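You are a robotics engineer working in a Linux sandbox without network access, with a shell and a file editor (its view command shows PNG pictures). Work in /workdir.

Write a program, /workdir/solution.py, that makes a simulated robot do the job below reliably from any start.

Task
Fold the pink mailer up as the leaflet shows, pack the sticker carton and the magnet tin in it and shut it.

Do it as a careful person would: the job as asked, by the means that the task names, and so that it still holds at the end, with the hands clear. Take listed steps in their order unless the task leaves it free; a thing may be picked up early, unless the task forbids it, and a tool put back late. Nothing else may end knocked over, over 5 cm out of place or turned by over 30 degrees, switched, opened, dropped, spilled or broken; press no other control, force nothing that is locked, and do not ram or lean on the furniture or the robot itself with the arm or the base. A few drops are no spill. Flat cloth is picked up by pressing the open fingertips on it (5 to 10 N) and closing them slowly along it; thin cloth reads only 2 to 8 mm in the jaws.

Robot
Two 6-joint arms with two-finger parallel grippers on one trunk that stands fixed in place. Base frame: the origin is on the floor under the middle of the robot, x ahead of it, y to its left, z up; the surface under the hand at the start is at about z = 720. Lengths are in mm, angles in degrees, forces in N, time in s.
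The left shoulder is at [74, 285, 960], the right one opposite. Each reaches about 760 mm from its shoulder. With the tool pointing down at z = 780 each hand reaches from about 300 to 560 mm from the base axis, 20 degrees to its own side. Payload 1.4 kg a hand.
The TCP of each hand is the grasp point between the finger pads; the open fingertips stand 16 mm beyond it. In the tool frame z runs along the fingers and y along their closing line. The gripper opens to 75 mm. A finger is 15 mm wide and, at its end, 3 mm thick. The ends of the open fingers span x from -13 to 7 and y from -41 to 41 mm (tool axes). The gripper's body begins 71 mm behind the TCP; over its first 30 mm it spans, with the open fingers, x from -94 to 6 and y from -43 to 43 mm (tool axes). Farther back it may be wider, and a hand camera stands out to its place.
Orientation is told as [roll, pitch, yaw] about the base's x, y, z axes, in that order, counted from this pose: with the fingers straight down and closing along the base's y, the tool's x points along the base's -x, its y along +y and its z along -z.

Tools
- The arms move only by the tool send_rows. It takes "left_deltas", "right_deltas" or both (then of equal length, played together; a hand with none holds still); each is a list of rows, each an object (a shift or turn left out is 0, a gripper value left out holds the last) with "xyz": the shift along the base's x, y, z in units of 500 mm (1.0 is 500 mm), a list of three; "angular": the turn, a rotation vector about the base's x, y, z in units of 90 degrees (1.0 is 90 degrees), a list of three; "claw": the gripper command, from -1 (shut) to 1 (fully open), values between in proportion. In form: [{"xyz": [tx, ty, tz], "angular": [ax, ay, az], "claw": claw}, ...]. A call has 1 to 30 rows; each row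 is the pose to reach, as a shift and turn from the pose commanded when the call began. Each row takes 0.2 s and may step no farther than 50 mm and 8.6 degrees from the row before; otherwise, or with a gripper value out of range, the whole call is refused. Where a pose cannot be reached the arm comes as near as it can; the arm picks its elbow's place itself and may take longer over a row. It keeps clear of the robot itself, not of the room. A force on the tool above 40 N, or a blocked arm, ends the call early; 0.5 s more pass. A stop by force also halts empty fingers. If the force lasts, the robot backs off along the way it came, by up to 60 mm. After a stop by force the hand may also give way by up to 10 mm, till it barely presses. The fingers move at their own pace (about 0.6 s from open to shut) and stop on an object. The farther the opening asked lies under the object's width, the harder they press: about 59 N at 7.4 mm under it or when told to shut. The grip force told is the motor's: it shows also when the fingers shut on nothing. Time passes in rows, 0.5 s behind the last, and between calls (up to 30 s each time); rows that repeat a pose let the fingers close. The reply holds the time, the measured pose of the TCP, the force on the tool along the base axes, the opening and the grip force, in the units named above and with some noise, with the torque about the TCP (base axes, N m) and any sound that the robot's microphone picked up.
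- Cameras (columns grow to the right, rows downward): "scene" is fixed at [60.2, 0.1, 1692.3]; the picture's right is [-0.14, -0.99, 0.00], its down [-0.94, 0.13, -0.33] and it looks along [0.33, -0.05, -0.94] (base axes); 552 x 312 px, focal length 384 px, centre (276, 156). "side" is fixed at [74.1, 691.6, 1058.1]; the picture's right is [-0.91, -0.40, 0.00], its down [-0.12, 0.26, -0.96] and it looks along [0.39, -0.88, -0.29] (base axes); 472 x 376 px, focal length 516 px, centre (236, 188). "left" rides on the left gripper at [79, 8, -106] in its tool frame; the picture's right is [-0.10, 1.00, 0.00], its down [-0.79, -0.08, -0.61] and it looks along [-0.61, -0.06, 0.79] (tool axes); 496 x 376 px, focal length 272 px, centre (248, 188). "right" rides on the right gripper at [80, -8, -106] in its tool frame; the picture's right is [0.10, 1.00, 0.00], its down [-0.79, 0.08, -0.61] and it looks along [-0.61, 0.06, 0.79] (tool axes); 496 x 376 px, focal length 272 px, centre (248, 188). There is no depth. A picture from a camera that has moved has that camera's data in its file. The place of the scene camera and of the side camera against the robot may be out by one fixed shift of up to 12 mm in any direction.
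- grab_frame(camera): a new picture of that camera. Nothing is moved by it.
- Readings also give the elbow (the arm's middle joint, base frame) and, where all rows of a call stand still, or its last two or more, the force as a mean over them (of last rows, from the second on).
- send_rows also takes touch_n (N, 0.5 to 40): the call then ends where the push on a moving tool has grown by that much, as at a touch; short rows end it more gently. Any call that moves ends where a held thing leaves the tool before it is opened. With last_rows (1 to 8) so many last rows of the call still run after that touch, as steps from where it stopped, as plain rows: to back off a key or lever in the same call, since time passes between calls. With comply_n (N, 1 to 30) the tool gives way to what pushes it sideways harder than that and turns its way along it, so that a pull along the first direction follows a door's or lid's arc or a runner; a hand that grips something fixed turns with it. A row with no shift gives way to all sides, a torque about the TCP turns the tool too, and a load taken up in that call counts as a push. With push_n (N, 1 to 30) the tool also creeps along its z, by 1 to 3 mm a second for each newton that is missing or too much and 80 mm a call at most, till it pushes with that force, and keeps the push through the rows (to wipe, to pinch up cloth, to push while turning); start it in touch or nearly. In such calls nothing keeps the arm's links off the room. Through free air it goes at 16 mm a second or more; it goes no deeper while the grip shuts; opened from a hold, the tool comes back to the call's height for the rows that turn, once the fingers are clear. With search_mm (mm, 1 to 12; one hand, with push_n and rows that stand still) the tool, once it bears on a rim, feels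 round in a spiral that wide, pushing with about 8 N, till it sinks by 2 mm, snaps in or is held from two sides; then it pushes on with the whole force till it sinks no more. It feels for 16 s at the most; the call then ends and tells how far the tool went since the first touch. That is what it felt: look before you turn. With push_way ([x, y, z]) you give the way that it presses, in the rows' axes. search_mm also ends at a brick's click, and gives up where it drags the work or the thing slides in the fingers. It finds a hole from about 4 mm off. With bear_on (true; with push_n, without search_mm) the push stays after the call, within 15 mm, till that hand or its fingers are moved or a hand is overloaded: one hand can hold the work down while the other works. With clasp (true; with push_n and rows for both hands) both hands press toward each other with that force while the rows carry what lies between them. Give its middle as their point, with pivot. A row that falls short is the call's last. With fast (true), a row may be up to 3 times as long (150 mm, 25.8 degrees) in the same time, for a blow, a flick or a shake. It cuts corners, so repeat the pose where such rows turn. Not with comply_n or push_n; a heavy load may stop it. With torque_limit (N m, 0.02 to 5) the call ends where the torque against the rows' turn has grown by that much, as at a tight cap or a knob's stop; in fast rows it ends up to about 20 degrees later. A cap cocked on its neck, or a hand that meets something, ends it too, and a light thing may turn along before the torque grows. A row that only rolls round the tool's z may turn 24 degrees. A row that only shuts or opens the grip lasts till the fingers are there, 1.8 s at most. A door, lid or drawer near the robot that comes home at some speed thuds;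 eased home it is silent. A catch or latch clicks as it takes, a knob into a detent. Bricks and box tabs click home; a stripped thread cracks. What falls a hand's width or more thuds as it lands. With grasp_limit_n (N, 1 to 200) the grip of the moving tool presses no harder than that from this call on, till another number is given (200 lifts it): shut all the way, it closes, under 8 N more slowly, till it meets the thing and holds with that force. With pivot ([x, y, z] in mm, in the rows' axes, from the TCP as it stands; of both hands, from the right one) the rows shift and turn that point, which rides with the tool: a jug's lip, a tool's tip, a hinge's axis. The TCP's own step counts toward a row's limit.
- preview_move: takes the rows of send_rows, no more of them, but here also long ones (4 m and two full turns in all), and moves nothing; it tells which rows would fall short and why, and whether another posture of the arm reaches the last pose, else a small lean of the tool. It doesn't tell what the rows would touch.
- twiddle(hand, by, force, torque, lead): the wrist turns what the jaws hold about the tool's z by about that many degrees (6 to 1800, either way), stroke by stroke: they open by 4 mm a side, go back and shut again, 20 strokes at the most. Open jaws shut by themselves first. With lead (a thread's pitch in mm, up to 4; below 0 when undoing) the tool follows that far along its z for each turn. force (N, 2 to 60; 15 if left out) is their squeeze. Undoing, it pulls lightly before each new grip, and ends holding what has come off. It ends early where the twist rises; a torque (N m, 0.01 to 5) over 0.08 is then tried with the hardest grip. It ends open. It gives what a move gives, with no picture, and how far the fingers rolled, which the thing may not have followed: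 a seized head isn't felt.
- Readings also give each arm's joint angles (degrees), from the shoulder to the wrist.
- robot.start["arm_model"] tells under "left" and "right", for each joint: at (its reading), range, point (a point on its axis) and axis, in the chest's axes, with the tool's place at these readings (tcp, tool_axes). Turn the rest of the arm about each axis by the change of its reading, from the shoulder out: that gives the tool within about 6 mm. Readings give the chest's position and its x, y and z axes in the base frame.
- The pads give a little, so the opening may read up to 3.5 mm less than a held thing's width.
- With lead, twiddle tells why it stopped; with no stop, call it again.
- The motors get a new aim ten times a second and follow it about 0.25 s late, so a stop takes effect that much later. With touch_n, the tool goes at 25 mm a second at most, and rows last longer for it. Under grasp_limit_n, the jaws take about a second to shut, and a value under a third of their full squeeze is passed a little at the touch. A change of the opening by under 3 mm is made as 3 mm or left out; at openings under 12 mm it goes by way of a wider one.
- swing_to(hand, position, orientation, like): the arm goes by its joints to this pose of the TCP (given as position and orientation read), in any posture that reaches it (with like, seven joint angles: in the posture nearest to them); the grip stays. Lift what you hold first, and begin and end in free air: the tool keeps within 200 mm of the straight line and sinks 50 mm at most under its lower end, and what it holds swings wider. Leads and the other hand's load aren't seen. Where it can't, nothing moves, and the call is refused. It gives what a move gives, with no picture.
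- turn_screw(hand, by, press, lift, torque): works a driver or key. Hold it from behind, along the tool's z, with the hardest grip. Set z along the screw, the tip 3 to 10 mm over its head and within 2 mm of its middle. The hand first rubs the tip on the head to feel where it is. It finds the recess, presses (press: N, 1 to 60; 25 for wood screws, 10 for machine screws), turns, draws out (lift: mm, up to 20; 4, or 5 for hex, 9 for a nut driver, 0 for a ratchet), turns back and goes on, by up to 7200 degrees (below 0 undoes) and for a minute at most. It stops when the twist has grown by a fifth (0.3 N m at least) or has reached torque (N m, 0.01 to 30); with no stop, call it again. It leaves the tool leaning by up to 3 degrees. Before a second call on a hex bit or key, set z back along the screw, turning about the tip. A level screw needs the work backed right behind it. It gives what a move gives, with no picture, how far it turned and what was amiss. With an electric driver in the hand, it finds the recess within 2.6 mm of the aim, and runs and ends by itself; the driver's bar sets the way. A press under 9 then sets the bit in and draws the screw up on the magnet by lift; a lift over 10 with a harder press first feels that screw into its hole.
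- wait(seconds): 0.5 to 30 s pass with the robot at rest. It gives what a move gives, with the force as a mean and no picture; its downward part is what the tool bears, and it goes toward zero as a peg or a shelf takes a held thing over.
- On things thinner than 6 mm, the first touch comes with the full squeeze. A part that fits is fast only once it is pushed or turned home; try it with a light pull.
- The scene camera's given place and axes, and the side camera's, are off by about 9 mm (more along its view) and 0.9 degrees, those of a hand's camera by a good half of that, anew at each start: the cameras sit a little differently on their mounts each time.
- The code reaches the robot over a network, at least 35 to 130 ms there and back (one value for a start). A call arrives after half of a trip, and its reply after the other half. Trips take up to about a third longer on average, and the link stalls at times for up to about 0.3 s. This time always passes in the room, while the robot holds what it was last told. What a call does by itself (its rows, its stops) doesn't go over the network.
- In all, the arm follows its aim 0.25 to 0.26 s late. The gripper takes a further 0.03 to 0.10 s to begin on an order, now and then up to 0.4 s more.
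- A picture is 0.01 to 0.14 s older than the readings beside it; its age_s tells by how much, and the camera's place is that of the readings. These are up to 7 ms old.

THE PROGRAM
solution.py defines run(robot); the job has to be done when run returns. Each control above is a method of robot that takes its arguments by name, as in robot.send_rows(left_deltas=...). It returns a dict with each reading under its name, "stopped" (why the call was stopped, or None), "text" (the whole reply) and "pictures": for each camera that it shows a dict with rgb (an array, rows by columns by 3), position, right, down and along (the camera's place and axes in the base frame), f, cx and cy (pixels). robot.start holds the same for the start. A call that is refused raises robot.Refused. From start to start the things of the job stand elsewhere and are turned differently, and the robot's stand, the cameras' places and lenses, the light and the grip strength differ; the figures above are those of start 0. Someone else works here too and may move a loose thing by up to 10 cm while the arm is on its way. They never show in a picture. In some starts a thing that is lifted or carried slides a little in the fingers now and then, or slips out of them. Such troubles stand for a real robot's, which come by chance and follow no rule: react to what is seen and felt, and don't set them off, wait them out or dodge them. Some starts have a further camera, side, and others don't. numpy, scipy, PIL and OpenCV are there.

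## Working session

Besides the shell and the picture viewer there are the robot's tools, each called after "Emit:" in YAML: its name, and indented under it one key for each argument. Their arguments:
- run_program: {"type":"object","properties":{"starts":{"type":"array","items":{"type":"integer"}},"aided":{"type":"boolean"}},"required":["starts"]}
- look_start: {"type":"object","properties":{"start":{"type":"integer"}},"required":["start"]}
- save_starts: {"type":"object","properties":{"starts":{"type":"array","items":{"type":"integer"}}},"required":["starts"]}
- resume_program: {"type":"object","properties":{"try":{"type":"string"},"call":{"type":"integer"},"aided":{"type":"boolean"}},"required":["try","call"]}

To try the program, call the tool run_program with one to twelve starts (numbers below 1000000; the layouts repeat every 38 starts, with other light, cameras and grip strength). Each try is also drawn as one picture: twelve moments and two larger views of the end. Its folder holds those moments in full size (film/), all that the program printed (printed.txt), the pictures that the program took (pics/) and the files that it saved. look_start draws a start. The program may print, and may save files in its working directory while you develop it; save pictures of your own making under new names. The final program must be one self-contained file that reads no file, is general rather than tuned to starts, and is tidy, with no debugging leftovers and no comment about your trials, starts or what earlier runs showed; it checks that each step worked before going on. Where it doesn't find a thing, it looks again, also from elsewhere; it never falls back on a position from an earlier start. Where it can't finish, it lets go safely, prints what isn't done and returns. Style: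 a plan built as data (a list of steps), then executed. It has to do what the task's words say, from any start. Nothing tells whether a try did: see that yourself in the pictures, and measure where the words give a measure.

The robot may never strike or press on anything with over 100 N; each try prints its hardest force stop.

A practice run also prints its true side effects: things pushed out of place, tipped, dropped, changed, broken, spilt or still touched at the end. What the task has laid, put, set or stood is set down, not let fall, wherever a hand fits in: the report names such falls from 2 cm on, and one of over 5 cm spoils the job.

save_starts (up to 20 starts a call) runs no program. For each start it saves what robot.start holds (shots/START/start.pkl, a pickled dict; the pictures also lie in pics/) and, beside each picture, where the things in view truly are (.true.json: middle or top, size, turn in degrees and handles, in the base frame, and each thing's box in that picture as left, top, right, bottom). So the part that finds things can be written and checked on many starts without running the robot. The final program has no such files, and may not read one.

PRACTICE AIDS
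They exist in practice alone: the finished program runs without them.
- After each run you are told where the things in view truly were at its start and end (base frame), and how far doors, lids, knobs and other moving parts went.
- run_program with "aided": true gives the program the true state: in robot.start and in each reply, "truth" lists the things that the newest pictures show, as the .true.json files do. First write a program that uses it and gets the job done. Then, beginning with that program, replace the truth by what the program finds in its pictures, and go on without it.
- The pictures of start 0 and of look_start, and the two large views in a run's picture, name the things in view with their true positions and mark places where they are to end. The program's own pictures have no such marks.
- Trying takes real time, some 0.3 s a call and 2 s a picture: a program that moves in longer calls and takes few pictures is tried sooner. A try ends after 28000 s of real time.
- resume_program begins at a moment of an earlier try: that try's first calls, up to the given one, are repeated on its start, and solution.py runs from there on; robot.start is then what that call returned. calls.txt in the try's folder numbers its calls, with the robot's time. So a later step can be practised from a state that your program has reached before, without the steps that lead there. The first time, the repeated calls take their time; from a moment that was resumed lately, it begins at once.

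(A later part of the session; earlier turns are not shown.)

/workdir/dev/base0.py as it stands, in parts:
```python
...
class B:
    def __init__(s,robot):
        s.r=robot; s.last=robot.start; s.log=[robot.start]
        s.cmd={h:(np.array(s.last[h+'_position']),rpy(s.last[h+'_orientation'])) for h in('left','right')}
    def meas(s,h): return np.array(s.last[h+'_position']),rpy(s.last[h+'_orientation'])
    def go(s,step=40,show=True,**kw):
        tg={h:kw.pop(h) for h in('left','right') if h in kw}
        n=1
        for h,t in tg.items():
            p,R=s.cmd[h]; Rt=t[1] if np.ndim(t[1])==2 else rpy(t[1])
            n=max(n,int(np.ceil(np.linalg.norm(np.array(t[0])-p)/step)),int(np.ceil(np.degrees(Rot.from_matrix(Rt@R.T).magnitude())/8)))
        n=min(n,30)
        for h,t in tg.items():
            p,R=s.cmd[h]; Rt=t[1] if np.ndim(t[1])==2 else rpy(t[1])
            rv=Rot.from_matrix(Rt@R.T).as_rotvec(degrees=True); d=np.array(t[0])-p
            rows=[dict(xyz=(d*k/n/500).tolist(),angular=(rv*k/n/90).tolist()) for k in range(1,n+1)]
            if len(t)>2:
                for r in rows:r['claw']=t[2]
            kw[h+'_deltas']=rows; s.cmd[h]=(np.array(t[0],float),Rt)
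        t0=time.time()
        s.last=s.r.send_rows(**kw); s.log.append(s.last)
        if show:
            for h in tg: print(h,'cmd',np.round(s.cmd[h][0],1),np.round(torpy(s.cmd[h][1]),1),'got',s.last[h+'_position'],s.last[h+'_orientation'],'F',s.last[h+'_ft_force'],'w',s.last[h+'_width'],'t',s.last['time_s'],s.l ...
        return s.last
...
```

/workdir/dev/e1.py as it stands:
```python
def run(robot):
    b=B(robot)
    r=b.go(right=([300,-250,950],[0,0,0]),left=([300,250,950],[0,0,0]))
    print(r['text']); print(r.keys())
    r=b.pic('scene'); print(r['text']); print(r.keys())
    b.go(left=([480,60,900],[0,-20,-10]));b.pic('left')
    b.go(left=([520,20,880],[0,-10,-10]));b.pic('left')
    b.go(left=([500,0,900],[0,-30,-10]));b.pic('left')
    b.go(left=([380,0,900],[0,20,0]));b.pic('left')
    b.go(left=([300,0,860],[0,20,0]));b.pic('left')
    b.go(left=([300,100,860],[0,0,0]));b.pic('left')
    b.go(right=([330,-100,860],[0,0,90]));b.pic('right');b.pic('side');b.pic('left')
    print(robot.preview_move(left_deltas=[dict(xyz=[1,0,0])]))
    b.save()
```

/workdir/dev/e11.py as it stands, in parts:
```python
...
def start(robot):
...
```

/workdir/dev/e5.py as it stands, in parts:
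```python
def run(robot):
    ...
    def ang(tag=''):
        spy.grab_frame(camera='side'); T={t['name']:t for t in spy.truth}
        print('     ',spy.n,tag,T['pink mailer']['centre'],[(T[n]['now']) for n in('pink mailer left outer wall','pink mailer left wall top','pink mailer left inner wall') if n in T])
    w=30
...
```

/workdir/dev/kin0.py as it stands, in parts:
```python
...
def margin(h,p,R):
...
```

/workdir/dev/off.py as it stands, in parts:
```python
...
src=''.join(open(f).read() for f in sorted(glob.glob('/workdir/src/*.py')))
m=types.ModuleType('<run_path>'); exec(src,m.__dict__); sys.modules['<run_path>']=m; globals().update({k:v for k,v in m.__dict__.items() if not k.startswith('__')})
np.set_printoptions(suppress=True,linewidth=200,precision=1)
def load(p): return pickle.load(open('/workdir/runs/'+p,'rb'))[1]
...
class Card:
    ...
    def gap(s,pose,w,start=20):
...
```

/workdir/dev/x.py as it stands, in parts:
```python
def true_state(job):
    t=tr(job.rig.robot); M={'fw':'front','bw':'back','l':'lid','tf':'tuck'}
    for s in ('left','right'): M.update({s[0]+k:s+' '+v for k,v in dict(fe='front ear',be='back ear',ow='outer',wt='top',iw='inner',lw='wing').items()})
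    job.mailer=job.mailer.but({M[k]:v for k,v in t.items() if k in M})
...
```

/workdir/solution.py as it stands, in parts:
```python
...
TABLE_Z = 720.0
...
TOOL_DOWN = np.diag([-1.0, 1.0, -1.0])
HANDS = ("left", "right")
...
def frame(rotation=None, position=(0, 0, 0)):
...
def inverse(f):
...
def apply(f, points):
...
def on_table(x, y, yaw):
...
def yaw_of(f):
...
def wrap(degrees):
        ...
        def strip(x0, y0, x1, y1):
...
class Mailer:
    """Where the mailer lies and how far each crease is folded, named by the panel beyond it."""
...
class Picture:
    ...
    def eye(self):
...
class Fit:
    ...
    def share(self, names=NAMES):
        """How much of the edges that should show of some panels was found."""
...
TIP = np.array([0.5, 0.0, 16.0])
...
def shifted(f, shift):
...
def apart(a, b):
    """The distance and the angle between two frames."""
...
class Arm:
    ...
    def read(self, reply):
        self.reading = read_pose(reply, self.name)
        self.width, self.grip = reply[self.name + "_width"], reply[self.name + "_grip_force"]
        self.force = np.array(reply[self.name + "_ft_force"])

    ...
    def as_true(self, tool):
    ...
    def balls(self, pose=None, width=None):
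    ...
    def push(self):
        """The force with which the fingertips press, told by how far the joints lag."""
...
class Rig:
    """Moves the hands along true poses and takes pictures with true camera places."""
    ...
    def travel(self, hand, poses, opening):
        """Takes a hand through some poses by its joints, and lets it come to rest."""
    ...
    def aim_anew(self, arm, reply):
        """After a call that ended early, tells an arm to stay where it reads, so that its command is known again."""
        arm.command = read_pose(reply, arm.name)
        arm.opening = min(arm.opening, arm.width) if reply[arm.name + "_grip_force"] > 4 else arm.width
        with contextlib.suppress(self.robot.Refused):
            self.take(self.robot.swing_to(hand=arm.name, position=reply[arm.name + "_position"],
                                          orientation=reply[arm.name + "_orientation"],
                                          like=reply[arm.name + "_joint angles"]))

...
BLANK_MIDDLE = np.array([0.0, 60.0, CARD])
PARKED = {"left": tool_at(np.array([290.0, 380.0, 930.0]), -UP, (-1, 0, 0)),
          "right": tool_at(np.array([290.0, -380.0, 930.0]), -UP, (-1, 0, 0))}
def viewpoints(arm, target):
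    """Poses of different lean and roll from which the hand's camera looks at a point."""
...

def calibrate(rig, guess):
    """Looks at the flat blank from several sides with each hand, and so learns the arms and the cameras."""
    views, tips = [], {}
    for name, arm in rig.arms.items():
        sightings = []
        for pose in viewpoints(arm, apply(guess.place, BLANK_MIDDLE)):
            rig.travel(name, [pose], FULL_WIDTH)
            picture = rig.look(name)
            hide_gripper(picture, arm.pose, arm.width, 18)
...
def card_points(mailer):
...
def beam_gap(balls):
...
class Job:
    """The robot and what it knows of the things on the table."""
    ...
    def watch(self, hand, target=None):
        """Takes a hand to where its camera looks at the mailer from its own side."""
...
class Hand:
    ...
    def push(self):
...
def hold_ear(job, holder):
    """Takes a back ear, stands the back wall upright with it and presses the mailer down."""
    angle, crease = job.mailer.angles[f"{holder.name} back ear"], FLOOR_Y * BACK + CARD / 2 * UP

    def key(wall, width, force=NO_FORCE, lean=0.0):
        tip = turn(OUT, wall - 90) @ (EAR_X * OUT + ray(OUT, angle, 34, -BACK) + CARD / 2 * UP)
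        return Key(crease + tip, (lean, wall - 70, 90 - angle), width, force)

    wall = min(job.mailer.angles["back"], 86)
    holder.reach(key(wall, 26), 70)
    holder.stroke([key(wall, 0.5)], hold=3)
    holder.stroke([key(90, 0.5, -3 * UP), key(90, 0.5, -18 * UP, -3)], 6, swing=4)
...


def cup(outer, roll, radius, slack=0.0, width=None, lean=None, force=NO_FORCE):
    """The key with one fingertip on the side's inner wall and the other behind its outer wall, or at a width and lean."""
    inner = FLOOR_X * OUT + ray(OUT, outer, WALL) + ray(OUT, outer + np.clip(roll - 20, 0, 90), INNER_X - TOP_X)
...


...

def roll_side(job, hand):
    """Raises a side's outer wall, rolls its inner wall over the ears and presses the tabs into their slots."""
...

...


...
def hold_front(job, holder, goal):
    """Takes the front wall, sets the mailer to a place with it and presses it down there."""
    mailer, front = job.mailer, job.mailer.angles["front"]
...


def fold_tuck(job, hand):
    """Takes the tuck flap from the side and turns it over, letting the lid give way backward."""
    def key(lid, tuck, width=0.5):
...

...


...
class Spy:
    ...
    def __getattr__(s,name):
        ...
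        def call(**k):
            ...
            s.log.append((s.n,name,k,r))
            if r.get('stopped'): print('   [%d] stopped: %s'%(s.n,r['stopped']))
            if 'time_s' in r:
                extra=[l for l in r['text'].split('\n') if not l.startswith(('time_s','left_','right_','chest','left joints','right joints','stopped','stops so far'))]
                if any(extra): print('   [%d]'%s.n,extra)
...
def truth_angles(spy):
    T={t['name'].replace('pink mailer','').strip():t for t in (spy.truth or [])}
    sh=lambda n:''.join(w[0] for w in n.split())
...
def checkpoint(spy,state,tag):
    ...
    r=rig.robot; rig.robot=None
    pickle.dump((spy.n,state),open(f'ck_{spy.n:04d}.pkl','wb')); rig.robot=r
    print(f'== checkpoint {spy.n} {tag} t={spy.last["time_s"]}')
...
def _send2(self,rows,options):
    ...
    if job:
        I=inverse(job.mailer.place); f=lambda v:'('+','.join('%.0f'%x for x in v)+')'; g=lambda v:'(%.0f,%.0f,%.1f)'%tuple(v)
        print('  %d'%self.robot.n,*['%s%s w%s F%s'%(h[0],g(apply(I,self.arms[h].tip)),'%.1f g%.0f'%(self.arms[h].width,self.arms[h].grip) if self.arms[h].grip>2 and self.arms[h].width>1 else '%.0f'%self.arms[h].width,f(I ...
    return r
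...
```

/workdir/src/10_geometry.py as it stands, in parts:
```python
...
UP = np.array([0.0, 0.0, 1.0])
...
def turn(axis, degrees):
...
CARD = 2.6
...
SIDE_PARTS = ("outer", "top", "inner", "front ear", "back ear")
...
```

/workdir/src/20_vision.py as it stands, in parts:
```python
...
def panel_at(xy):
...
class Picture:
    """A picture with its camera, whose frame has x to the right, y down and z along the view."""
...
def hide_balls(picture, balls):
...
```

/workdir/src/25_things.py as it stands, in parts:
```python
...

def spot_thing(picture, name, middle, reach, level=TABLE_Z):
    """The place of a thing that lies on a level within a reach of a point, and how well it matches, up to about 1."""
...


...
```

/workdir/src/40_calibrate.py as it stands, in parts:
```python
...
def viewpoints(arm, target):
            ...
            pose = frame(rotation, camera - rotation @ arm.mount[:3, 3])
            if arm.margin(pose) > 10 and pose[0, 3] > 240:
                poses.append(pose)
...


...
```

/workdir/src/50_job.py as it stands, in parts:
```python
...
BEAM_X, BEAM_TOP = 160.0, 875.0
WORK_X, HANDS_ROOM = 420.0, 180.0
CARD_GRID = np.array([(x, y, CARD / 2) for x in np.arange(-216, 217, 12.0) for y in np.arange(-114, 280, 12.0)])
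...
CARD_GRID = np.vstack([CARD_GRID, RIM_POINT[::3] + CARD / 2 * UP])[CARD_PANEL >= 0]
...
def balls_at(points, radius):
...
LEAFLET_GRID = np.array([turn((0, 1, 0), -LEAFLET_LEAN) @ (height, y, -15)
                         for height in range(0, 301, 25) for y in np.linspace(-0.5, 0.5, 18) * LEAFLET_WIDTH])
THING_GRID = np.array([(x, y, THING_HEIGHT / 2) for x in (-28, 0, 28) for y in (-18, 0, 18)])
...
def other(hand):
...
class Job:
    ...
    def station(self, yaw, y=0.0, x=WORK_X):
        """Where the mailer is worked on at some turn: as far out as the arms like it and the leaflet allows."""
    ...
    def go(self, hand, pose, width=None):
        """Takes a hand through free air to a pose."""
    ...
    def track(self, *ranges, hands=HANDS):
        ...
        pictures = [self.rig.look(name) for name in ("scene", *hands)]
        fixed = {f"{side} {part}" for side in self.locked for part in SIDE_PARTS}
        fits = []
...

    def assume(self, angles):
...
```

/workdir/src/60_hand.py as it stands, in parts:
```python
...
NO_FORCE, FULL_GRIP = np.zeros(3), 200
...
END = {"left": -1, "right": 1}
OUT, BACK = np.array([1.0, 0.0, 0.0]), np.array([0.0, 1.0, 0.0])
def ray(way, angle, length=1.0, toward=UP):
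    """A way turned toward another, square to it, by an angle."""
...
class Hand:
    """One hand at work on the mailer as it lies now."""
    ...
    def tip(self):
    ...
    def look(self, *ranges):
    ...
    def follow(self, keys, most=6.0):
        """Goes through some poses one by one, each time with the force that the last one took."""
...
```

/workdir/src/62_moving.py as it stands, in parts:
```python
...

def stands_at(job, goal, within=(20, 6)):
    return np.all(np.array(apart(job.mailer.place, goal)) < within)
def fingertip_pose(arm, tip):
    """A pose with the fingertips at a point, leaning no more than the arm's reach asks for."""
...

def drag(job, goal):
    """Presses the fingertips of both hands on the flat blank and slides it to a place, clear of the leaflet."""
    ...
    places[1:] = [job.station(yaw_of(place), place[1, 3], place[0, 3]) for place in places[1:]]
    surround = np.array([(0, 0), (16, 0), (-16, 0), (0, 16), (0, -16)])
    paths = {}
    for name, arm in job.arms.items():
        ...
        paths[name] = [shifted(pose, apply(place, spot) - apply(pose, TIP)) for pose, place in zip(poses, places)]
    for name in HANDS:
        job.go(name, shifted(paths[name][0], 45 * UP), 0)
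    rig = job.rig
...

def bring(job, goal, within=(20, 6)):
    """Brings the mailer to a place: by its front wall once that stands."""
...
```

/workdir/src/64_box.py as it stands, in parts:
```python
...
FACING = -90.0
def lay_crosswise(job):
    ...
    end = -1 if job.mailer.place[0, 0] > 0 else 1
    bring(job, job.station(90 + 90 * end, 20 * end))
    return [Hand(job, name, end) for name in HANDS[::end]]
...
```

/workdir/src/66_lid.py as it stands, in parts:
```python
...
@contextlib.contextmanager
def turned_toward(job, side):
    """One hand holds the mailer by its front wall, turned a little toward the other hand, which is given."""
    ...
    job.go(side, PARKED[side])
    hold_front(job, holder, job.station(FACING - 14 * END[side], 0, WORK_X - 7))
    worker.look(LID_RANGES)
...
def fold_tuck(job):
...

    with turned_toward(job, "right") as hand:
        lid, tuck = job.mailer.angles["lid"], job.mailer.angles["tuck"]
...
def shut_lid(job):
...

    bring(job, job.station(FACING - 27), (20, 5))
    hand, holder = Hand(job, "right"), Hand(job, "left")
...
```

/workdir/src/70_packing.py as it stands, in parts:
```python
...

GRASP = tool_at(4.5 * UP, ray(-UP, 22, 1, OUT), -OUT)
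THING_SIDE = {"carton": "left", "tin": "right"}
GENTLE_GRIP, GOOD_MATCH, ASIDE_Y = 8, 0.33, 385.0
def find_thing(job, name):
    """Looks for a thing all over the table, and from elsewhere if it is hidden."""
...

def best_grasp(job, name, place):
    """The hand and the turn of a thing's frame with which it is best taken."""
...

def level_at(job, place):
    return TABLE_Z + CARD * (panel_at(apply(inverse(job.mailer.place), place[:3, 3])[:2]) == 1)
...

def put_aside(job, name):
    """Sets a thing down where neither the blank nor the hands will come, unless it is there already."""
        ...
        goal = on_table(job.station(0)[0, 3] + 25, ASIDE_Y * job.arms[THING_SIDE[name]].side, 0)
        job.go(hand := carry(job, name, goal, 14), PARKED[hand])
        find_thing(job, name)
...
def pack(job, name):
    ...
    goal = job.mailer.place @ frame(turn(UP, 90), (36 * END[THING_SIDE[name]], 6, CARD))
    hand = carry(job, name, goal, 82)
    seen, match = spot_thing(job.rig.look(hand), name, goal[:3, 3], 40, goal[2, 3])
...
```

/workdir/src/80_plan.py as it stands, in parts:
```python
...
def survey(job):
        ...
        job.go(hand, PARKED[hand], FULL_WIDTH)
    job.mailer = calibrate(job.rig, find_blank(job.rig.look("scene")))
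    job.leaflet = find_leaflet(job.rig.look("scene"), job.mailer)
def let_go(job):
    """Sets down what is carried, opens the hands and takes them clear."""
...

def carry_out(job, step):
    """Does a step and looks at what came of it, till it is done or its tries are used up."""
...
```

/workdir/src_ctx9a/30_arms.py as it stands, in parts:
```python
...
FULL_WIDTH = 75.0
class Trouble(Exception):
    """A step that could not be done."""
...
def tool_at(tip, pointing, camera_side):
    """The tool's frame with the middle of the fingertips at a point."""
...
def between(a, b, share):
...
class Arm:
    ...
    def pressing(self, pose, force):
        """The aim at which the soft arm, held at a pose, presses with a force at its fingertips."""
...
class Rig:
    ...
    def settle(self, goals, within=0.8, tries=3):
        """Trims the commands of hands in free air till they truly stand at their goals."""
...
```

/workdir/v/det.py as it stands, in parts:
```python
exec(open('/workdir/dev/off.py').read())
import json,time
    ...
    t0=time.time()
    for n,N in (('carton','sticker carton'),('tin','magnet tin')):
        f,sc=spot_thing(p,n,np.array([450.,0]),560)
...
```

```bash
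cd /workdir && mkdir -p dev/old && mv dev/e[0-9]*.py dev/cal_*.py dev/base0.py dev/dev_*.py dev/kfit.py dev/kin0.py dev/x_old.py dev/x.py dev/old/ && cp dev/harness.py dev/dry.py dev/old/ && cat > dev/harness.py <<'EOF'

# ================================================================ DEV HARNESS
import pickle, os, time, traceback, glob, sys, types
np.set_printoptions(suppress=True, linewidth=200, precision=1)
CHEAT=False; UNTIL=None; SAVE=True
_LOG=None
def log(*a):
    global _LOG
    if _LOG is None: _LOG=open('log.txt','w')
    print(*a,file=_LOG,flush=True)
TRUE={'front wall':'front','back wall':'back','lid':'lid','tuck flap':'tuck'}
for _s in ('left','right'): TRUE.update({f'{_s} {k}':f'{_s} {v}' for k,v in {'front ear':'front ear','back ear':'back ear','outer wall':'outer','wall top':'top','inner wall':'inner','lid wing':'wing'}.items()})
def short(n): return ''.join(w[0] for w in n.split()) if ' ' in n else n
class Spy:
    def __init__(s, robot, n=0):
        s._r=robot; s.start=robot.start; s.n=n; s.Refused=robot.Refused; s.T={}; s.last=robot.start; s.job=None; s.heard=[]; s.eat(robot.start)
    def eat(s,r):
        for t in r.get('truth') or []: s.T[t['name'].replace('pink mailer','').strip()]=t
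    def angles(s): return {TRUE[n]:t['now'] for n,t in s.T.items() if n in TRUE and 'now' in t}
    def __getattr__(s,name):
        f=getattr(s._r,name)
        def call(**k):
            try: r=f(**k)
            except s.Refused as e: log('   REFUSED',name,e); raise
            s.n+=1; s.eat(r)
            if 'time_s' in r: s.last=r
            if r.get('stopped'): log('   [%d] stopped: %s'%(s.n,r['stopped']))
            if 'time_s' in r:
                extra=[l for l in r['text'].split('\n') if l and not l.startswith(('time_s','left_','right_','chest','left joints','right joints','stopped','stops so far'))]
                if extra: log('   [%d]'%s.n,extra)
            return r
        return call
def _reg():
    m=types.ModuleType('<run_path>'); m.__dict__.update(globals()); sys.modules['<run_path>']=m
def _key(r): return (round(r['time_s'],2),tuple(r['left_position']),tuple(r['right_position']))
def checkpoint(job,number,tag=''):
    _reg(); spy=job.rig.robot
    if not SAVE: return
    spy.wait(seconds=0.5); job.rig.robot=None
    pickle.dump((_key(spy.last),spy.n,number,spy.T,job),open(f'ck_{spy.n:04d}.pkl','wb')); job.rig.robot=spy
    log(f'== checkpoint {spy.n} step {number} {tag} t={spy.last["time_s"]}')
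def restore(robot):
    _reg()
    for p in sorted(glob.glob('/workdir/runs/*/ck_*.pkl'),reverse=True):
        if int(p.split('/')[3][:3])<65: break
        k,n,number,T,job=pickle.load(open(p,'rb'))
        if k==_key(robot.start):
            spy=Spy(robot,n); spy.T=T; job.rig.robot=spy; spy.job=job; return job,number
    raise SystemExit('no checkpoint')
_SEEN={}
def changes(spy):
    now={short(k):v for k,v in spy.angles().items()}; out=[]; m=spy.T.get('')
    if m: now.update(x=m['centre'][0],y=m['centre'][1],yaw=m['yaw'],tilt=m['tilt'])
    for n,c in (('sticker carton','C'),('magnet tin','T')):
        if n in spy.T: now.update({c+a:v for a,v in zip('xyz',spy.T[n]['centre'])})
    for k,v in now.items():
        if abs(v-_SEEN.get(k,0))>=1.5: out.append('%s=%.0f'%(k,v)); _SEEN[k]=v
    return ' '.join(out)
_send=Rig.send
def _send2(self,rows,options):
    r=_send(self,rows,options); job=self.robot.job
    names=[f.name for f in traceback.extract_stack() if f.name not in ('move','_send2','stroke','run','carry_out','_carry_out','<module>','travel','__enter__','__exit__')][-2:]
    I=inverse(job.mailer.place) if job.mailer else np.eye(4); f=lambda v:'('+','.join('%.0f'%x for x in v)+')'; g=lambda v:'(%.0f,%.0f,%.1f)'%tuple(v)
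    A=self.arms; ch=changes(self.robot)
    if names[-1] not in ('go','settle') or ch:
        log('  %d'%self.robot.n,names[-1],*['%s%s w%s F%s'%(h[0],g(apply(I,A[h].tip)),'%.1f g%.0f'%(A[h].width,A[h].grip) if A[h].grip>2 and A[h].width>1 else '%.0f'%A[h].width,f(I[:3,:3]@A[h].push())) for h in rows],'|',ch)
    return r
Rig.send=_send2
def state(job):
    m=job.mailer; spy=job.rig.robot; t=spy.angles(); T=spy.T.get('')
    if m is None: return ''
    s='(%.0f,%.0f,%.0f)'%(*m.place[:2,3],yaw_of(m.place))
    if T: s+=' err(%.0f,%.0f,%.0f)'%(*(m.place[:2,3]-T['centre'][:2]),wrap(yaw_of(m.place)-T['yaw']))
    return s+' '+' '.join(f'{short(n)}={a:.0f}'+(f'[{t[n]:.0f}]' if n in t and abs(t[n]-a)>4 else '') for n,a in m.angles.items() if abs(a)>3 or abs(t.get(n,0))>3)
_track=Job.track; _look=Rig.look; _PICS=[]
def _look2(self,name):
    p=_look(self,name); _PICS.append((name,p)); del _PICS[:-3]; return p
Rig.look=_look2
def _track2(self,*ranges,hands=HANDS,**k):
    prior=self.mailer; t0=time.process_time(); fit=_track(self,*ranges,hands=hands,**k); spy=self.rig.robot
    log(f'[{spy.n}] LOOK share {fit.share():.2f} n {fit.found.sum()} {time.process_time()-t0:.0f}s',state(self))
    if SAVE:
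        _reg(); pics=[(n,cv2.imencode('.png',p.rgb.astype(np.uint8))[1],p.camera,p.focal,p.centre,p.level,p.slack,np.packbits(p.free>.5)) for n,p in _PICS[-1-len(hands):]]
        pickle.dump(dict(pics=pics,prior=prior,ranges=ranges,locked=set(self.locked),true=spy.angles(),place=spy.T.get(''),got=self.mailer),open(f'look_{spy.n:04d}.pkl','wb'))
    if CHEAT:
        fixed={f"{side} {part}" for side in self.locked for part in SIDE_PARTS}
        bad={n:a for n,a in spy.angles().items() if abs(a-self.mailer.angles[n])>(7 if ' ' not in n else 14) and n not in fixed}
        if bad: log('   CHEAT',bad); NOTE.append('cheat '+' '.join(f'{short(n)}={self.mailer.angles[n]:.0f}[{a:.0f}]' for n,a in bad.items())); self.assume(bad)
    return fit
Job.track=_track2
NOTE=[]
_print=print
def print(*a,**k):
    if 'file' in k: return _print(*a,**k)
    log('PRINT',*a); NOTE.append(' '.join(map(str,a))[:110])
def _carry_out(job,number,step):
    tries=[0]
    def act(job):
        if tries[0]: checkpoint(job,number,'retry')
        tries[0]+=1; log(f'#### {step.name} try {tries[0]}'); step.act(job)
    checkpoint(job,number,step.name); n0=job.rig.robot.n; NOTE.clear()
    try: ok=carry_out(job,step._replace(act=act))
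    except Exception: ok=False; log(traceback.format_exc()); NOTE.append(traceback.format_exc()[-300:])
    line=f'STEP {number} @{n0} {step.name}: {"ok" if ok else "FAILED"} x{tries[0]} {state(job)} {"; ".join(NOTE)}'; log(line)
    if tries[0]>1 or not ok or NOTE: _print(f'{number}@{n0} {step.name}: {"ok" if ok else "FAILED"} x{tries[0]}',"; ".join(NOTE)[:300])
    return ok
def begin(robot):
    if robot.start['time_s']>0.3: return restore(robot)
    spy=Spy(robot); job=spy.job=Job(spy); return job,0
def run(robot):
    job,first=begin(robot); t0=time.time()
    for number,step in list(enumerate(PLAN))[first:UNTIL]:
        if not _carry_out(job,number,step): break
    else: checkpoint(job,number+1,'end')
    if UNTIL is None: let_go(job)
    _print('end',number,state(job),'real %.0fs'%(time.time()-t0))
EOF
cat > dev/build.sh <<'EOF'
#!/bin/bash
# build.sh : final build ; build.sh dev 'python lines' [file]: dev build
cd /workdir
if [ -n "$1" ]; then (cat src/*.py dev/harness.py; echo "$2"; [ -n "$3" ] && cat $3) > solution.py; else cat src/*.py > solution.py; fi
python3 -c "import ast;ast.parse(open('solution.py').read())"
EOF
cat > dev/dry.py <<'EOF'
"""kinematic dry run of the whole plan on given starts: crashes, reach, row limits, clearances"""
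exec(open('/workdir/dev/off.py').read())
import json,traceback,collections
g=m.__dict__; R=Rotation
class Refused(Exception): pass
def where(): return '/'.join(f.name for f in traceback.extract_stack() if f.filename=='<string>' and f.name not in ('move','send','stroke','travel','<module>','carry_out','<lambda>'))
class Mock:
    Refused=Refused
    def __init__(s,n): s.start=pickle.load(open(f'/workdir/shots/{n}/start.pkl','rb')); s.t=0; s.n=0; s.warn={}
    def note(s,kind,v):
        k=(kind,where()); s.warn[k]=min(v,s.warn.get(k,99))
    def reply(s,text=''):
        r={'time_s':s.t,'stopped':None,'text':text}
        for h in HANDS:
            T=s.P[h]; r[h+'_position']=T[:3,3]; r[h+'_orientation']=R.from_matrix(T[:3,:3]@TOOL_DOWN.T).as_euler('xyz',degrees=True)
            r[h+'_width']=s.W[h]; r[h+'_ft_force']=[0,0,0]; r[h+'_torque']=[0,0,0]; r[h+'_grip_force']=0; r[h+'_joint angles']=[0]*7
        return r
    def send_rows(s,**k):
        s.n+=1; job=s.job; w=where()
        for h in HANDS:
            T0=last=s.C[h]; a=job.arms[h]
            for i,row in enumerate(k.get(h+'_deltas',[])):
                T=frame(R.from_rotvec(np.array(row['angular'])*90,degrees=True).as_matrix()@T0[:3,:3],T0[:3,3]+500*np.array(row['xyz']))
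                d,an=apart(last,T)
                if d>50 or an>8.6: raise Refused(f'step {d:.0f} {an:.1f}')
                last=T; s.W[h]=(row['claw']+1)*37.5
                if i%2==0 or i==len(k[h+'_deltas'])-1:
                    p=a.as_true(T); B=a.balls(p,s.W[h])
                    if beam_gap(B)<0: s.note('beam',beam_gap(B))
                    if a.margin(p)<0: s.note('joint',a.margin(p))
                    if job.leaflet is not None:
                        v=gap(B,balls_at(apply(job.leaflet,LEAFLET_GRID),17))
                        if v<10: s.note('leaflet',v)
                    if 'carry' not in w:
                        for n,pl in s.things.items():
                            v=gap(B,balls_at(apply(pl,THING_GRID),10))
                            if v<5 and n not in job.packed: s.note(n,v)
                    if w.endswith('go') or w.endswith('carry/move'):
                        v=gap(B,balls_at(card_points(job.mailer),3)) if job.mailer else 99
                        if v<-1: s.note('card',v)
            s.P[h]=last; s.C[h]=last
            dz=TABLE_Z-apply(a.as_true(last),TIP)[2]
            if dz>0: s.P[h]=shifted(last,(0,0,dz))
            if h+'_deltas' in k and 'carry' in w:
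                name=[f.f_locals['name'] for f,_ in traceback.walk_stack(None) if f.f_code.co_name=='carry'][0]
                if s.W[h]<1: s.W[h]=THING_WIDTH[name]; s.things[name]=a.as_true(last)@inverse(GRASP)
        v=gap(*[a.balls(a.as_true(s.P[h]),s.W[h]) for h,a in job.arms.items()])
        if v<3: s.note('hands',v)
        s.t+=.2*len(k.get('left_deltas') or k.get('right_deltas'))+.5
        return s.reply('heard: click, click' if 'roll_side' in w else '')
    def grab_frame(s,camera): s.n+=1; return {'pictures':{camera:s.start['pictures'][camera]}}
    def swing_to(s,**k): return s.reply()
    def wait(s,seconds): return s.reply()
def track(self,*a,hands=HANDS,**k):
    for h in hands: self.watch(h)
Job.track=track
for n in map(int,sys.argv[1:]):
    mock=Mock(n); job=mock.job=Job(mock); mock.P={h:a.command.copy() for h,a in job.arms.items()}; mock.C=dict(mock.P); mock.W={h:a.width for h,a in job.arms.items()}
    T={t['name']:t for t in json.load(open(f'/workdir/shots/{n}/pics/000_scene.true.json'))['things']}
    mock.things={k:on_table(*T[N]['centre'][:2],T[N]['yaw']) for k,N in (('carton','sticker carton'),('tin','magnet tin'))}
    g['spot_thing']=lambda p,name,mid,reach,level=720:(on_table(*mock.things[name][:2,3],yaw_of(mock.things[name])),1.0)
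    M=Mailer(on_table(*T['pink mailer']['centre'][:2],T['pink mailer']['yaw']))
    def cal(rig,guess):
        for name,arm in rig.arms.items():
            V=viewpoints(arm,apply(guess.place,BLANK_MIDDLE))
            if len(V)<4: print('  few views',name,len(V))
            for pose in V+[PARKED[name]]: rig.travel(name,[pose],75)
        return M
    g['calibrate']=cal; g['find_blank']=lambda p:M
    try:
        for step in PLAN:
            if not carry_out(job,step): print('  FAILED',step.name); break
        let_go(job)
    except Exception: print(traceback.format_exc()[-700:])
    print(n,'t=%.0f calls %d'%(mock.t,mock.n),'x',job.station(0)[0,3].round(),job.station(-90)[0,3].round(),'; '.join(f'{k[0]} {k[1]} {v:.0f}' for k,v in mock.warn.items()))
EOF
time python3 dev/dry.py 19 1
```

```text
19 t=718 calls 440 x 420.0 420.0 
1 t=699 calls 426 x 403.0 403.0 beam survey -2; beam raise_front/lay_crosswise/bring/slide_blank/drag/go -1; beam raise_front/lay_crosswise/bring/slide_blank/drag -7; leaflet fold_ears/fold_ear/reach 10
real	0m10.648s
user	0m10.495s
sys	0m0.181s
```

```bash
cd /workdir && (python3 dev/dry.py $(seq 0 18) > v/d1.txt & python3 dev/dry.py $(seq 19 37) > v/d2.txt; wait); cat v/d1.txt v/d2.txt | sed 's#raise_front/lay_crosswise/bring/slide_blank/##g' | cut -c1-330
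```

```text
0 t=687 calls 416 x 420.0 420.0 
1 t=699 calls 426 x 403.0 403.0 beam survey -2; beam drag/go -1; beam drag -7; leaflet fold_ears/fold_ear/reach 10
2 t=704 calls 426 x 420.0 420.0 
3 t=719 calls 440 x 420.0 420.0 
4 t=718 calls 440 x 420.0 420.0 
5 t=701 calls 426 x 420.0 420.0 
6 t=719 calls 440 x 420.0 420.0 
7 t=701 calls 426 x 420.0 420.0 
8 t=701 calls 426 x 410.0 410.0 beam survey -2; beam put_aside/carry -6; beam put_aside/carry/settle -6
9 t=716 calls 440 x 420.0 420.0 
Trying to raise the front wall: the left hand cannot reach
Trying to raise the front wall: the left hand cannot reach
Trying to raise the front wall: the left hand cannot reach
Trying to raise the front wall: the left hand cannot reach
  FAILED raise the front wall
10 t=163 calls 98 x 420.0 420.0 card let_go -14
11 t=697 calls 429 x 420.0 420.0 beam survey -2
12 t=708 calls 426 x 420.0 420.0 
13 t=714 calls 440 x 420.0 420.0 beam survey -2; beam drag/go -0; beam drag -8
14 t=717 calls 440 x 420.0 420.0 
15 t=717 calls 440 x 420.0 420.0 
16 t=700 calls 426 x 420.0 420.0 
17 t=705 calls 426 x 420.0 420.0 
18 t=706 calls 426 x 420.0 420.0 
19 t=718 calls 440 x 420.0 420.0 
20 t=705 calls 426 x 420.0 420.0 beam survey -2; beam drag/go -13; beam drag -28
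Trying to raise the front wall: the left hand cannot reach
Trying to raise the front wall: the left hand cannot reach
Trying to raise the front wall: the left hand cannot reach
Trying to raise the front wall: the left hand cannot reach
  FAILED raise the front wall
21 t=169 calls 98 x 420.0 420.0 card let_go -8
22 t=716 calls 440 x 420.0 420.0 
23 t=706 calls 426 x 420.0 420.0 
24 t=717 calls 440 x 420.0 420.0 beam survey -1
25 t=704 calls 426 x 420.0 420.0 
26 t=718 calls 440 x 420.0 420.0 
27 t=689 calls 416 x 420.0 420.0 
28 t=700 calls 430 x 420.0 420.0 
29 t=717 calls 440 x 420.0 420.0 
30 t=715 calls 440 x 420.0 420.0 beam survey -2
31 t=707 calls 426 x 420.0 420.0 beam survey -2; beam drag/go -1; beam drag -6
32 t=715 calls 440 x 420.0 420.0 
33 t=702 calls 426 x 420.0 420.0 beam survey -2
34 t=706 calls 426 x 420.0 420.0 
35 t=702 calls 426 x 420.0 420.0 
36 t=701 calls 430 x 420.0 420.0 
37 t=718 calls 440 x 420.0 420.0 beam survey -2; leaflet put_aside/carry -16; leaflet raise_back/slip_under/reach/go 7; leaflet raise_back/slip_under/reach 8; leaflet raise_back/slip_under 8; leaflet fold_side/roll_side/slip_under/reach/go 0; leaflet fold_side/roll_side/slip_under/reach 1; leaflet fold_side/roll_side/slip_under 
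```

```bash
cd /workdir && python3 - <<'EOF'
def sub(f,a,b,cnt=1):
    s=open(f).read(); assert a in s,(f,a); open(f,'w').write(s.replace(a,b,cnt))
sub('src/62_moving.py','''def drag(job, goal):''','''def drag_path(arm, places):
    """The poses of a hand whose fingertips ride on the blank, as far to the hand's side as it can follow."""
    surround = np.array([(0, 0), (16, 0), (-16, 0), (0, 16), (0, -16)])
    spots = [spot + CARD / 2 * UP for spot in CARD_GRID if panel_at(spot[:2] + surround).all()]

    def merit(spot):
        way = np.array([apply(place, spot) - apply(place, (0, 15, 0)) for place in places])
        return min(arm.side * way[:, 1].min(), 150) - 0.4 * abs(way[:, 0].mean()) + 2 * min(way[:, 0].min() + 90, 0)

    for spot in sorted(spots, key=merit, reverse=True):
        first, last = (fingertip_pose(arm, apply(place, spot)) for place in (places[0], places[-1]))
        poses = [between(first, last, share) for share in np.linspace(0, 1, len(places))]
        poses = [shifted(pose, apply(place, spot) - apply(pose, TIP)) for pose, place in zip(poses, places)]
        if all(arm.margin(pose) > 8 and beam_gap(arm.balls(pose)) > 8 for pose in poses + [shifted(poses[0], 45 * UP)]):
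            return poses
    raise Trouble(f"the {arm.name} hand cannot reach the blank")


def drag(job, goal):''')
s=open('src/62_moving.py').read()
i=s.index('    surround = np.array([(0, 0), (16, 0), (-16, 0), (0, 16), (0, -16)])\n    paths = {}'); j=s.index('    for name in HANDS:\n        job.go(name, shifted(paths')
s=s[:i]+'    paths = {name: drag_path(arm, places) for name, arm in job.arms.items()}\n'+s[j:]
open('src/62_moving.py','w').write(s)
sub('src/40_calibrate.py','if arm.margin(pose) > 10 and pose[0, 3] > 240:','if arm.margin(pose) > 10 and pose[0, 3] > 240 and beam_gap(arm.balls(pose)) > 15:')
s=open('src/70_packing.py').read()
s=s.replace('GRASP = tool_at(4.5 * UP, ray(-UP, 22, 1, OUT), -OUT)\n','')
i=s.index('def best_grasp'); j=s.index('def level_at')
s=s[:i]+'''def best_grasp(job, name, place, pitches):
    """The hand, the turn of a thing's frame and the tool's pose in that frame with which the thing is best taken."""
    def merit(option):
        hand, place, grasp = option
        arm, pose = job.arms[hand], place @ grasp
        margin = min(arm.margin(shifted(pose, rise * UP)) for rise in (0, 85))
        if margin < 0:
            return margin - 500
        balls = arm.balls(pose, THING_WIDTH[name] + 14)
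        return min(margin, 25) + 4 * min(gap(balls, obstacles), beam_gap(balls), 8) + 10 * (hand == THING_SIDE[name]) + 3 * place[0, 0]

    job.things.pop(name, None)
    obstacles = job.obstacles()
    job.things[name] = place
    places = [place @ frame(turn(UP, yaw)) for yaw in range(0, 360, 180 if name == "carton" else 20)]
    grasps = [tool_at(4.5 * UP, ray(-UP, pitch, 1, OUT), -OUT) for pitch in pitches]
    return max(itertools.product(HANDS, places, grasps), key=merit)


def level_at(job, place):
    return TABLE_Z + CARD * (panel_at(apply(inverse(job.mailer.place), place[:3, 3])[:2]) == 1)


def pick_up(job, name, pitches):
    """Finds a thing, looks at it closely and takes it gently. Tells the hand and its pose in the thing's frame."""
    hand, place, grasp = best_grasp(job, name, find_thing(job, name), pitches)
    for _ in range(3):
        job.go(other(hand), PARKED[other(hand)])
        job.go(hand, shifted(place @ grasp, 80 * UP), FULL_WIDTH)
        seen, match = spot_thing(job.rig.look(hand), name, place[:3, 3], 120, level_at(job, place))
        if match < GOOD_MATCH:
            raise Trouble(f"the {name} is no longer there")
        shift = np.linalg.norm(seen[:2, 3] - place[:2, 3])
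        hand, place, grasp = best_grasp(job, name, seen, pitches)
        if shift < 12:
            break
    arm, pose = job.arms[hand], place @ grasp
    job.go(hand, shifted(pose, 80 * UP), FULL_WIDTH if place[2, 3] == TABLE_Z else THING_WIDTH[name] + 12)
    job.rig.move({hand: [shifted(pose, 24 * UP)]}, step=20)
    job.rig.settle({hand: shifted(pose, 24 * UP)}, 1.5)
    if job.rig.move({hand: [shifted(arm.aim, -19 * UP)]}, step=7) or arm.tip[2] > place[2, 3] + THING_HEIGHT - 3:
        raise Trouble(f"the fingers do not get round the {name}")
    job.rig.settle({hand: pose}, 1.5, 2)
    job.rig.move({hand: [(arm.aim, 0)]}, hold=4, grasp_limit_n=GENTLE_GRIP)
    del job.things[name]
    job.carried = (hand, pose)
    return hand, grasp


def carry(job, name, goal, height, pitches):
    """Takes a thing from wherever it lies, carries it at a height and sets it down at a place. Tells the hand."""
    def move(*poses, **options):
        if abs(arm.width - THING_WIDTH[name]) > 7 or job.rig.move({hand: list(poses)}, carrying=True, **options):
            raise Trouble(f"the {name} is not firmly in the fingers")

    hand, grasp = pick_up(job, name, pitches)
    arm, above = job.arms[hand], shifted(goal @ grasp, height * UP)
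    move(shifted(arm.aim, height * UP), step=15)
    move(above, step=25, swing=6)
    job.rig.settle({hand: above}, 1.5)
    move(shifted(arm.aim, (10 - height) * UP), shifted(arm.aim, (-3 - height) * UP), step=8)
    move((arm.aim, THING_WIDTH[name] + 10), hold=2, grasp_limit_n=FULL_GRIP)
    job.carried = None
    job.rig.move({hand: [shifted(arm.aim, 90 * UP)]}, step=20)
    return hand


'''+s[s.index('def put_aside'):]
s=s.replace('job.go(hand := carry(job, name, goal, 14), PARKED[hand])','hand = carry(job, name, goal, 14, (10, 22, -5))\n        job.go(hand, PARKED[hand])').replace('carry(job, name, goal, 82)','carry(job, name, goal, 82, (22,))')
open('src/70_packing.py','w').write(s)
s=open('dev/dry.py').read()
s=s.replace("s.things[name]=a.as_true(last)@inverse(GRASP)","s.things[name]=frame(a.as_true(last)[:3,:3]@TOOL_DOWN,apply(a.as_true(last),TIP)*(1,1,0)+(0,0,720))")
s=s.replace("    g['calibrate']=cal;","    p0=Picture(mock.start['pictures']['scene']); [hide_balls(p0,a.balls()) for a in job.arms.values()]; LF=find_leaflet0(p0,M); g['find_leaflet']=lambda *a:LF\n    g['calibrate']=cal;").replace("Job.track=track","Job.track=track; find_leaflet0=find_leaflet")
open('dev/dry.py','w').write(s)
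EOF
(python3 dev/dry.py $(seq 0 18) > v/d1.txt & python3 dev/dry.py $(seq 19 37) > v/d2.txt; wait); cat v/d1.txt v/d2.txt | sed 's#raise_front/lay_crosswise/bring/slide_blank/##g' | grep -v '420.0 420.0 $' | cut -c1-330
```

```text
1 t=695 calls 424 x 403.0 403.0 leaflet fold_ears/fold_ear/reach 10
8 t=696 calls 424 x 410.0 410.0 
Trying to raise the front wall: the left hand cannot reach
Trying to raise the front wall: the left hand cannot reach
Trying to raise the front wall: the left hand cannot reach
Trying to raise the front wall: the left hand cannot reach
  FAILED raise the front wall
10 t=161 calls 98 x 420.0 420.0 card let_go -6
Trying to raise the front wall: the left hand cannot reach
Trying to raise the front wall: the left hand cannot reach
Trying to raise the front wall: the left hand cannot reach
Trying to raise the front wall: the left hand cannot reach
  FAILED raise the front wall
14 t=175 calls 112 x 420.0 420.0 card let_go -15
  few views left 3
Trying to raise the front wall: the left hand cannot reach
Trying to raise the front wall: the left hand cannot reach
Trying to raise the front wall: the left hand cannot reach
Trying to raise the front wall: the left hand cannot reach
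  FAILED raise the front wall
21 t=170 calls 102 x 420.0 420.0 card let_go -7
  few views left 3
  few views left 3
```

```bash
cd /workdir && cat > v/feas.py <<'EOF'
import sys
sys.argv=['x']
exec(open('/workdir/dev/dry.py').read().split("for n in map(int")[0])
REC=collections.defaultdict(list)
_stroke=Hand.stroke
def stroke(self,keys,*a,**k):
    w=where().split('/'); axes=self.job.mailer.place[:3,:3]*self.mirror
    for key in keys: REC[(w[0],w[1] if len(w)>1 else '',self.name,round(yaw_of(self.job.mailer.place)))].append((inverse(self.job.mailer.place)@self.arm.pressing(self.pose(key),axes@key.force),key.width))
    return _stroke(self,keys,*a,**k)
Hand.stroke=stroke
_reach=Hand.reach
def reach(self,key,back=45.):
    w=where().split('/'); p=self.pose(key); REC[(w[0],w[1] if len(w)>1 else '',self.name,round(yaw_of(self.job.mailer.place)))].append((inverse(self.job.mailer.place)@shifted(p,-back*p[:3,2]),key.width)); return _reach(self,key,back)
Hand.reach=reach
mock=Mock(19); job=mock.job=Job(mock); mock.P={h:a.command.copy() for h,a in job.arms.items()}; mock.C=dict(mock.P); mock.W={h:a.width for h,a in job.arms.items()}
mock.things={}; job.mailer=Mailer(on_table(420,-20,0)); job.leaflet=on_table(800,0,0); job.packed={'tin','carton'}
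for h in HANDS: job.go(h,PARKED[h])
for step in PLAN[3:]: carry_out(job,step)
G=collections.defaultdict(list)
for (a,b,h,yaw),v in REC.items(): G[(a,yaw)]+=[(h,b,p,w) for p,w in v]
for (a,yaw),v in G.items():
    def ev(x,y,d):
        P=on_table(x,y,yaw+d); r=min((job.arms[h].margin(P@p),h[0]+':'+b) for h,b,p,w in v)
        return r
    def bg(x,d): return min(beam_gap(job.arms[h].balls(on_table(x,0,yaw+d)@p,w)) for h,b,p,w in v if job.arms[h].margin(on_table(x,0,yaw+d)@p)>-50)
    print(a,yaw,'| beam',[round(bg(x,0)) for x in (360,380,400)])
    for x in (370,395,420,445): print('   x',x,' '.join('%3.0f'%ev(x,y,0)[0] for y in (-60,-30,0,30,60)),'  yaw-8/+8','%3.0f %3.0f'%(ev(x,0,-8)[0],ev(x,0,8)[0]),ev(x,0,0)[1])
EOF
python3 v/feas.py
```

```text
raise_front 0 | beam [24, 44, 64]
   x 370  31  26  21  13   2   yaw-8/+8  18  24 r:start_flap
   x 395  28  23  16   7 -90   yaw-8/+8  13  20 r:start_flap
   x 420  24  19  10 -90 -90   yaw-8/+8   6  15 r:start_flap
   x 445  20  12 -90 -90 -90   yaw-8/+8 -90   4 r:start_flap
raise_back 0 | beam [38, 58, 78]
   x 370  37  41  37  31  25   yaw-8/+8  24  41 l:slip_under
   x 395  34  38  34  28  23   yaw-8/+8  19  41 l:slip_under
   x 420  31  35  31  25  19   yaw-8/+8  14  38 l:slip_under
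   x 445  27  31  28  22  15   yaw-8/+8   7  35 l:slip_under
fold_ears 0 | beam [21, 41, 61]
   x 370  33  39  43  47  50   yaw-8/+8  45  40 l:bring
   x 395  30  36  41  45  48   yaw-8/+8  43  38 l:bring
   x 420  26  33  38  42  46   yaw-8/+8  41  35 l:bring
   x 445  15  29  35  40  43   yaw-8/+8  38  32 l:bring
fold_ears -90 | beam [-6, 14, 34]
   x 370  11  12  13  12  11   yaw-8/+8   7   7 l:fold_ear
   x 395  17  17  18  17  17   yaw-8/+8  12  12 l:fold_ear
   x 420  23  23  24  23  23   yaw-8/+8  -2  -2 l:fold_ear
   x 445  18  25  29  25  18   yaw-8/+8 -90 -90 l:fold_ear
fold_side -90 | beam [-16, 4, 24]
   x 370  29  34  35  34  29   yaw-8/+8  27  27 l:roll_side
   x 395  26  33  35  33  26   yaw-8/+8  22  22 l:roll_side
   x 420  22  29  35  29  22   yaw-8/+8  17  17 l:roll_side
   x 445  18  25  31  25  18   yaw-8/+8   9   9 l:roll_side
fold_wing -90 | beam [98, 118, 138]
   x 370  38  40  42  45  48   yaw-8/+8  36  47 r:turned_toward
   x 395  44  46  48  51  53   yaw-8/+8  42  47 r:turned_toward
   x 420  46  48  49  50  52   yaw-8/+8  48  45 r:turned_toward
   x 445  45  47  49  50  51   yaw-8/+8  52  44 r:turned_toward
fold_wing -76 | beam [58, 78, 98]
   x 370   6  10   9   9   8   yaw-8/+8   8  11 l:flatten_wing
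   x 395   5  10   9   9   8   yaw-8/+8   8  11 l:flatten_wing
   x 420   2  10   9   9   8   yaw-8/+8   5  10 l:flatten_wing
   x 445 -90  10   9   9   5   yaw-8/+8  -5   9 l:flatten_wing
fold_tuck -76 | beam [66, 86, 106]
   x 370  40  36  32  29  28   yaw-8/+8  37  29 l:turned_toward
   x 395  45  41  38  35  33   yaw-8/+8  43  34 l:turned_toward
   x 420  50  46  43  41  39   yaw-8/+8  49  39 l:turned_toward
   x 445  56  52  49  47  46   yaw-8/+8  51  45 l:turned_toward
fold_tuck -104 | beam [96, 115, 133]
   x 370 -10  -9  -6  -4  -1   yaw-8/+8 -11  -1 r:where
   x 395  -4  -3  -1   1   4   yaw-8/+8  -6   4 r:where
   x 420   1   2   3   5   8   yaw-8/+8  -1   8 r:where
   x 445   6   7   8  10  12   yaw-8/+8   3 -90 r:where
fold_wing -104 | beam [52, 72, 92]
   x 370   9  10  10  11   6   yaw-8/+8  10   9 r:flatten_wing
   x 395   9  10  10  11   6   yaw-8/+8  11   9 r:flatten_wing
   x 420   9  10  10  11   6   yaw-8/+8  11   9 r:flatten_wing
   x 445   9  10  10  11   2   yaw-8/+8  10   8 r:flatten_wing
shut_lid -104 | beam [98, 118, 138]
   x 370  39  41  43  44  44   yaw-8/+8  40  45 l:bring
   x 395  36  38  40  41  42   yaw-8/+8  37  43 l:bring
   x 420  33  35  37  38  39   yaw-8/+8  34  40 l:bring
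   x 445  28  31  33  35  36   yaw-8/+8  30  36 l:bring
shut_lid -117 | beam [21, 41, 57]
   x 370  36  33  30  26  23   yaw-8/+8  15  34 l:set_down
   x 395  29  27  24  21  17   yaw-8/+8   5  31 l:set_down
   x 420  21  19  16  13  10   yaw-8/+8 -90  26 l:set_down
   x 445 -90 -90   2  -1  -6   yaw-8/+8 -90  20 l:set_down
```

```bash
cd /workdir && python3 - <<'EOF'
def sub(f,a,b,cnt=1):
    s=open(f).read(); assert a in s,(f,a); open(f,'w').write(s.replace(a,b,cnt))
sub('src/50_job.py','WORK_X, HANDS_ROOM = 420.0, 180.0','WORK_X, HANDS_ROOM = 408.0, 180.0')
sub('src/64_box.py','job.station(90 + 90 * end, 20 * end)','job.station(90 + 90 * end, 40 * end)')
sub('src/62_moving.py','def stands_at(job, goal, within=(20, 6)):','def stands_at(job, goal, within=(15, 5)):')
sub('src/62_moving.py','def bring(job, goal, within=(20, 6)):','def bring(job, goal, within=(15, 5)):')
sub('src/66_lid.py','def turned_toward(job, side):','def turned_toward(job, side, turned=14, aside=0, x=WORK_X):')
sub('src/66_lid.py','job.station(FACING - 14 * END[side], 0, WORK_X - 7)','job.station(FACING - turned * END[side], aside * END[side], x)')
sub('src/66_lid.py','with turned_toward(job, "right") as hand:','with turned_toward(job, "right", 11, 35, 430) as hand:')
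sub('src/66_lid.py','bring(job, job.station(FACING - 27), (20, 5))','bring(job, job.station(FACING - 26, -10), (15, 4))')
EOF
(python3 dev/dry.py $(seq 0 18) > v/d1.txt & python3 dev/dry.py $(seq 19 37) > v/d2.txt; wait); cat v/d1.txt v/d2.txt | sed 's#raise_front/lay_crosswise/bring/slide_blank/##g' | grep -v '408.0 408.0 $' | cut -c1-330; dev/build.sh dev 'CHEAT=True'
```

```text
1 t=694 calls 424 x 403.0 403.0 leaflet fold_ears/fold_ear/reach 10
  few views left 3
  few views left 3
  few views left 3
```

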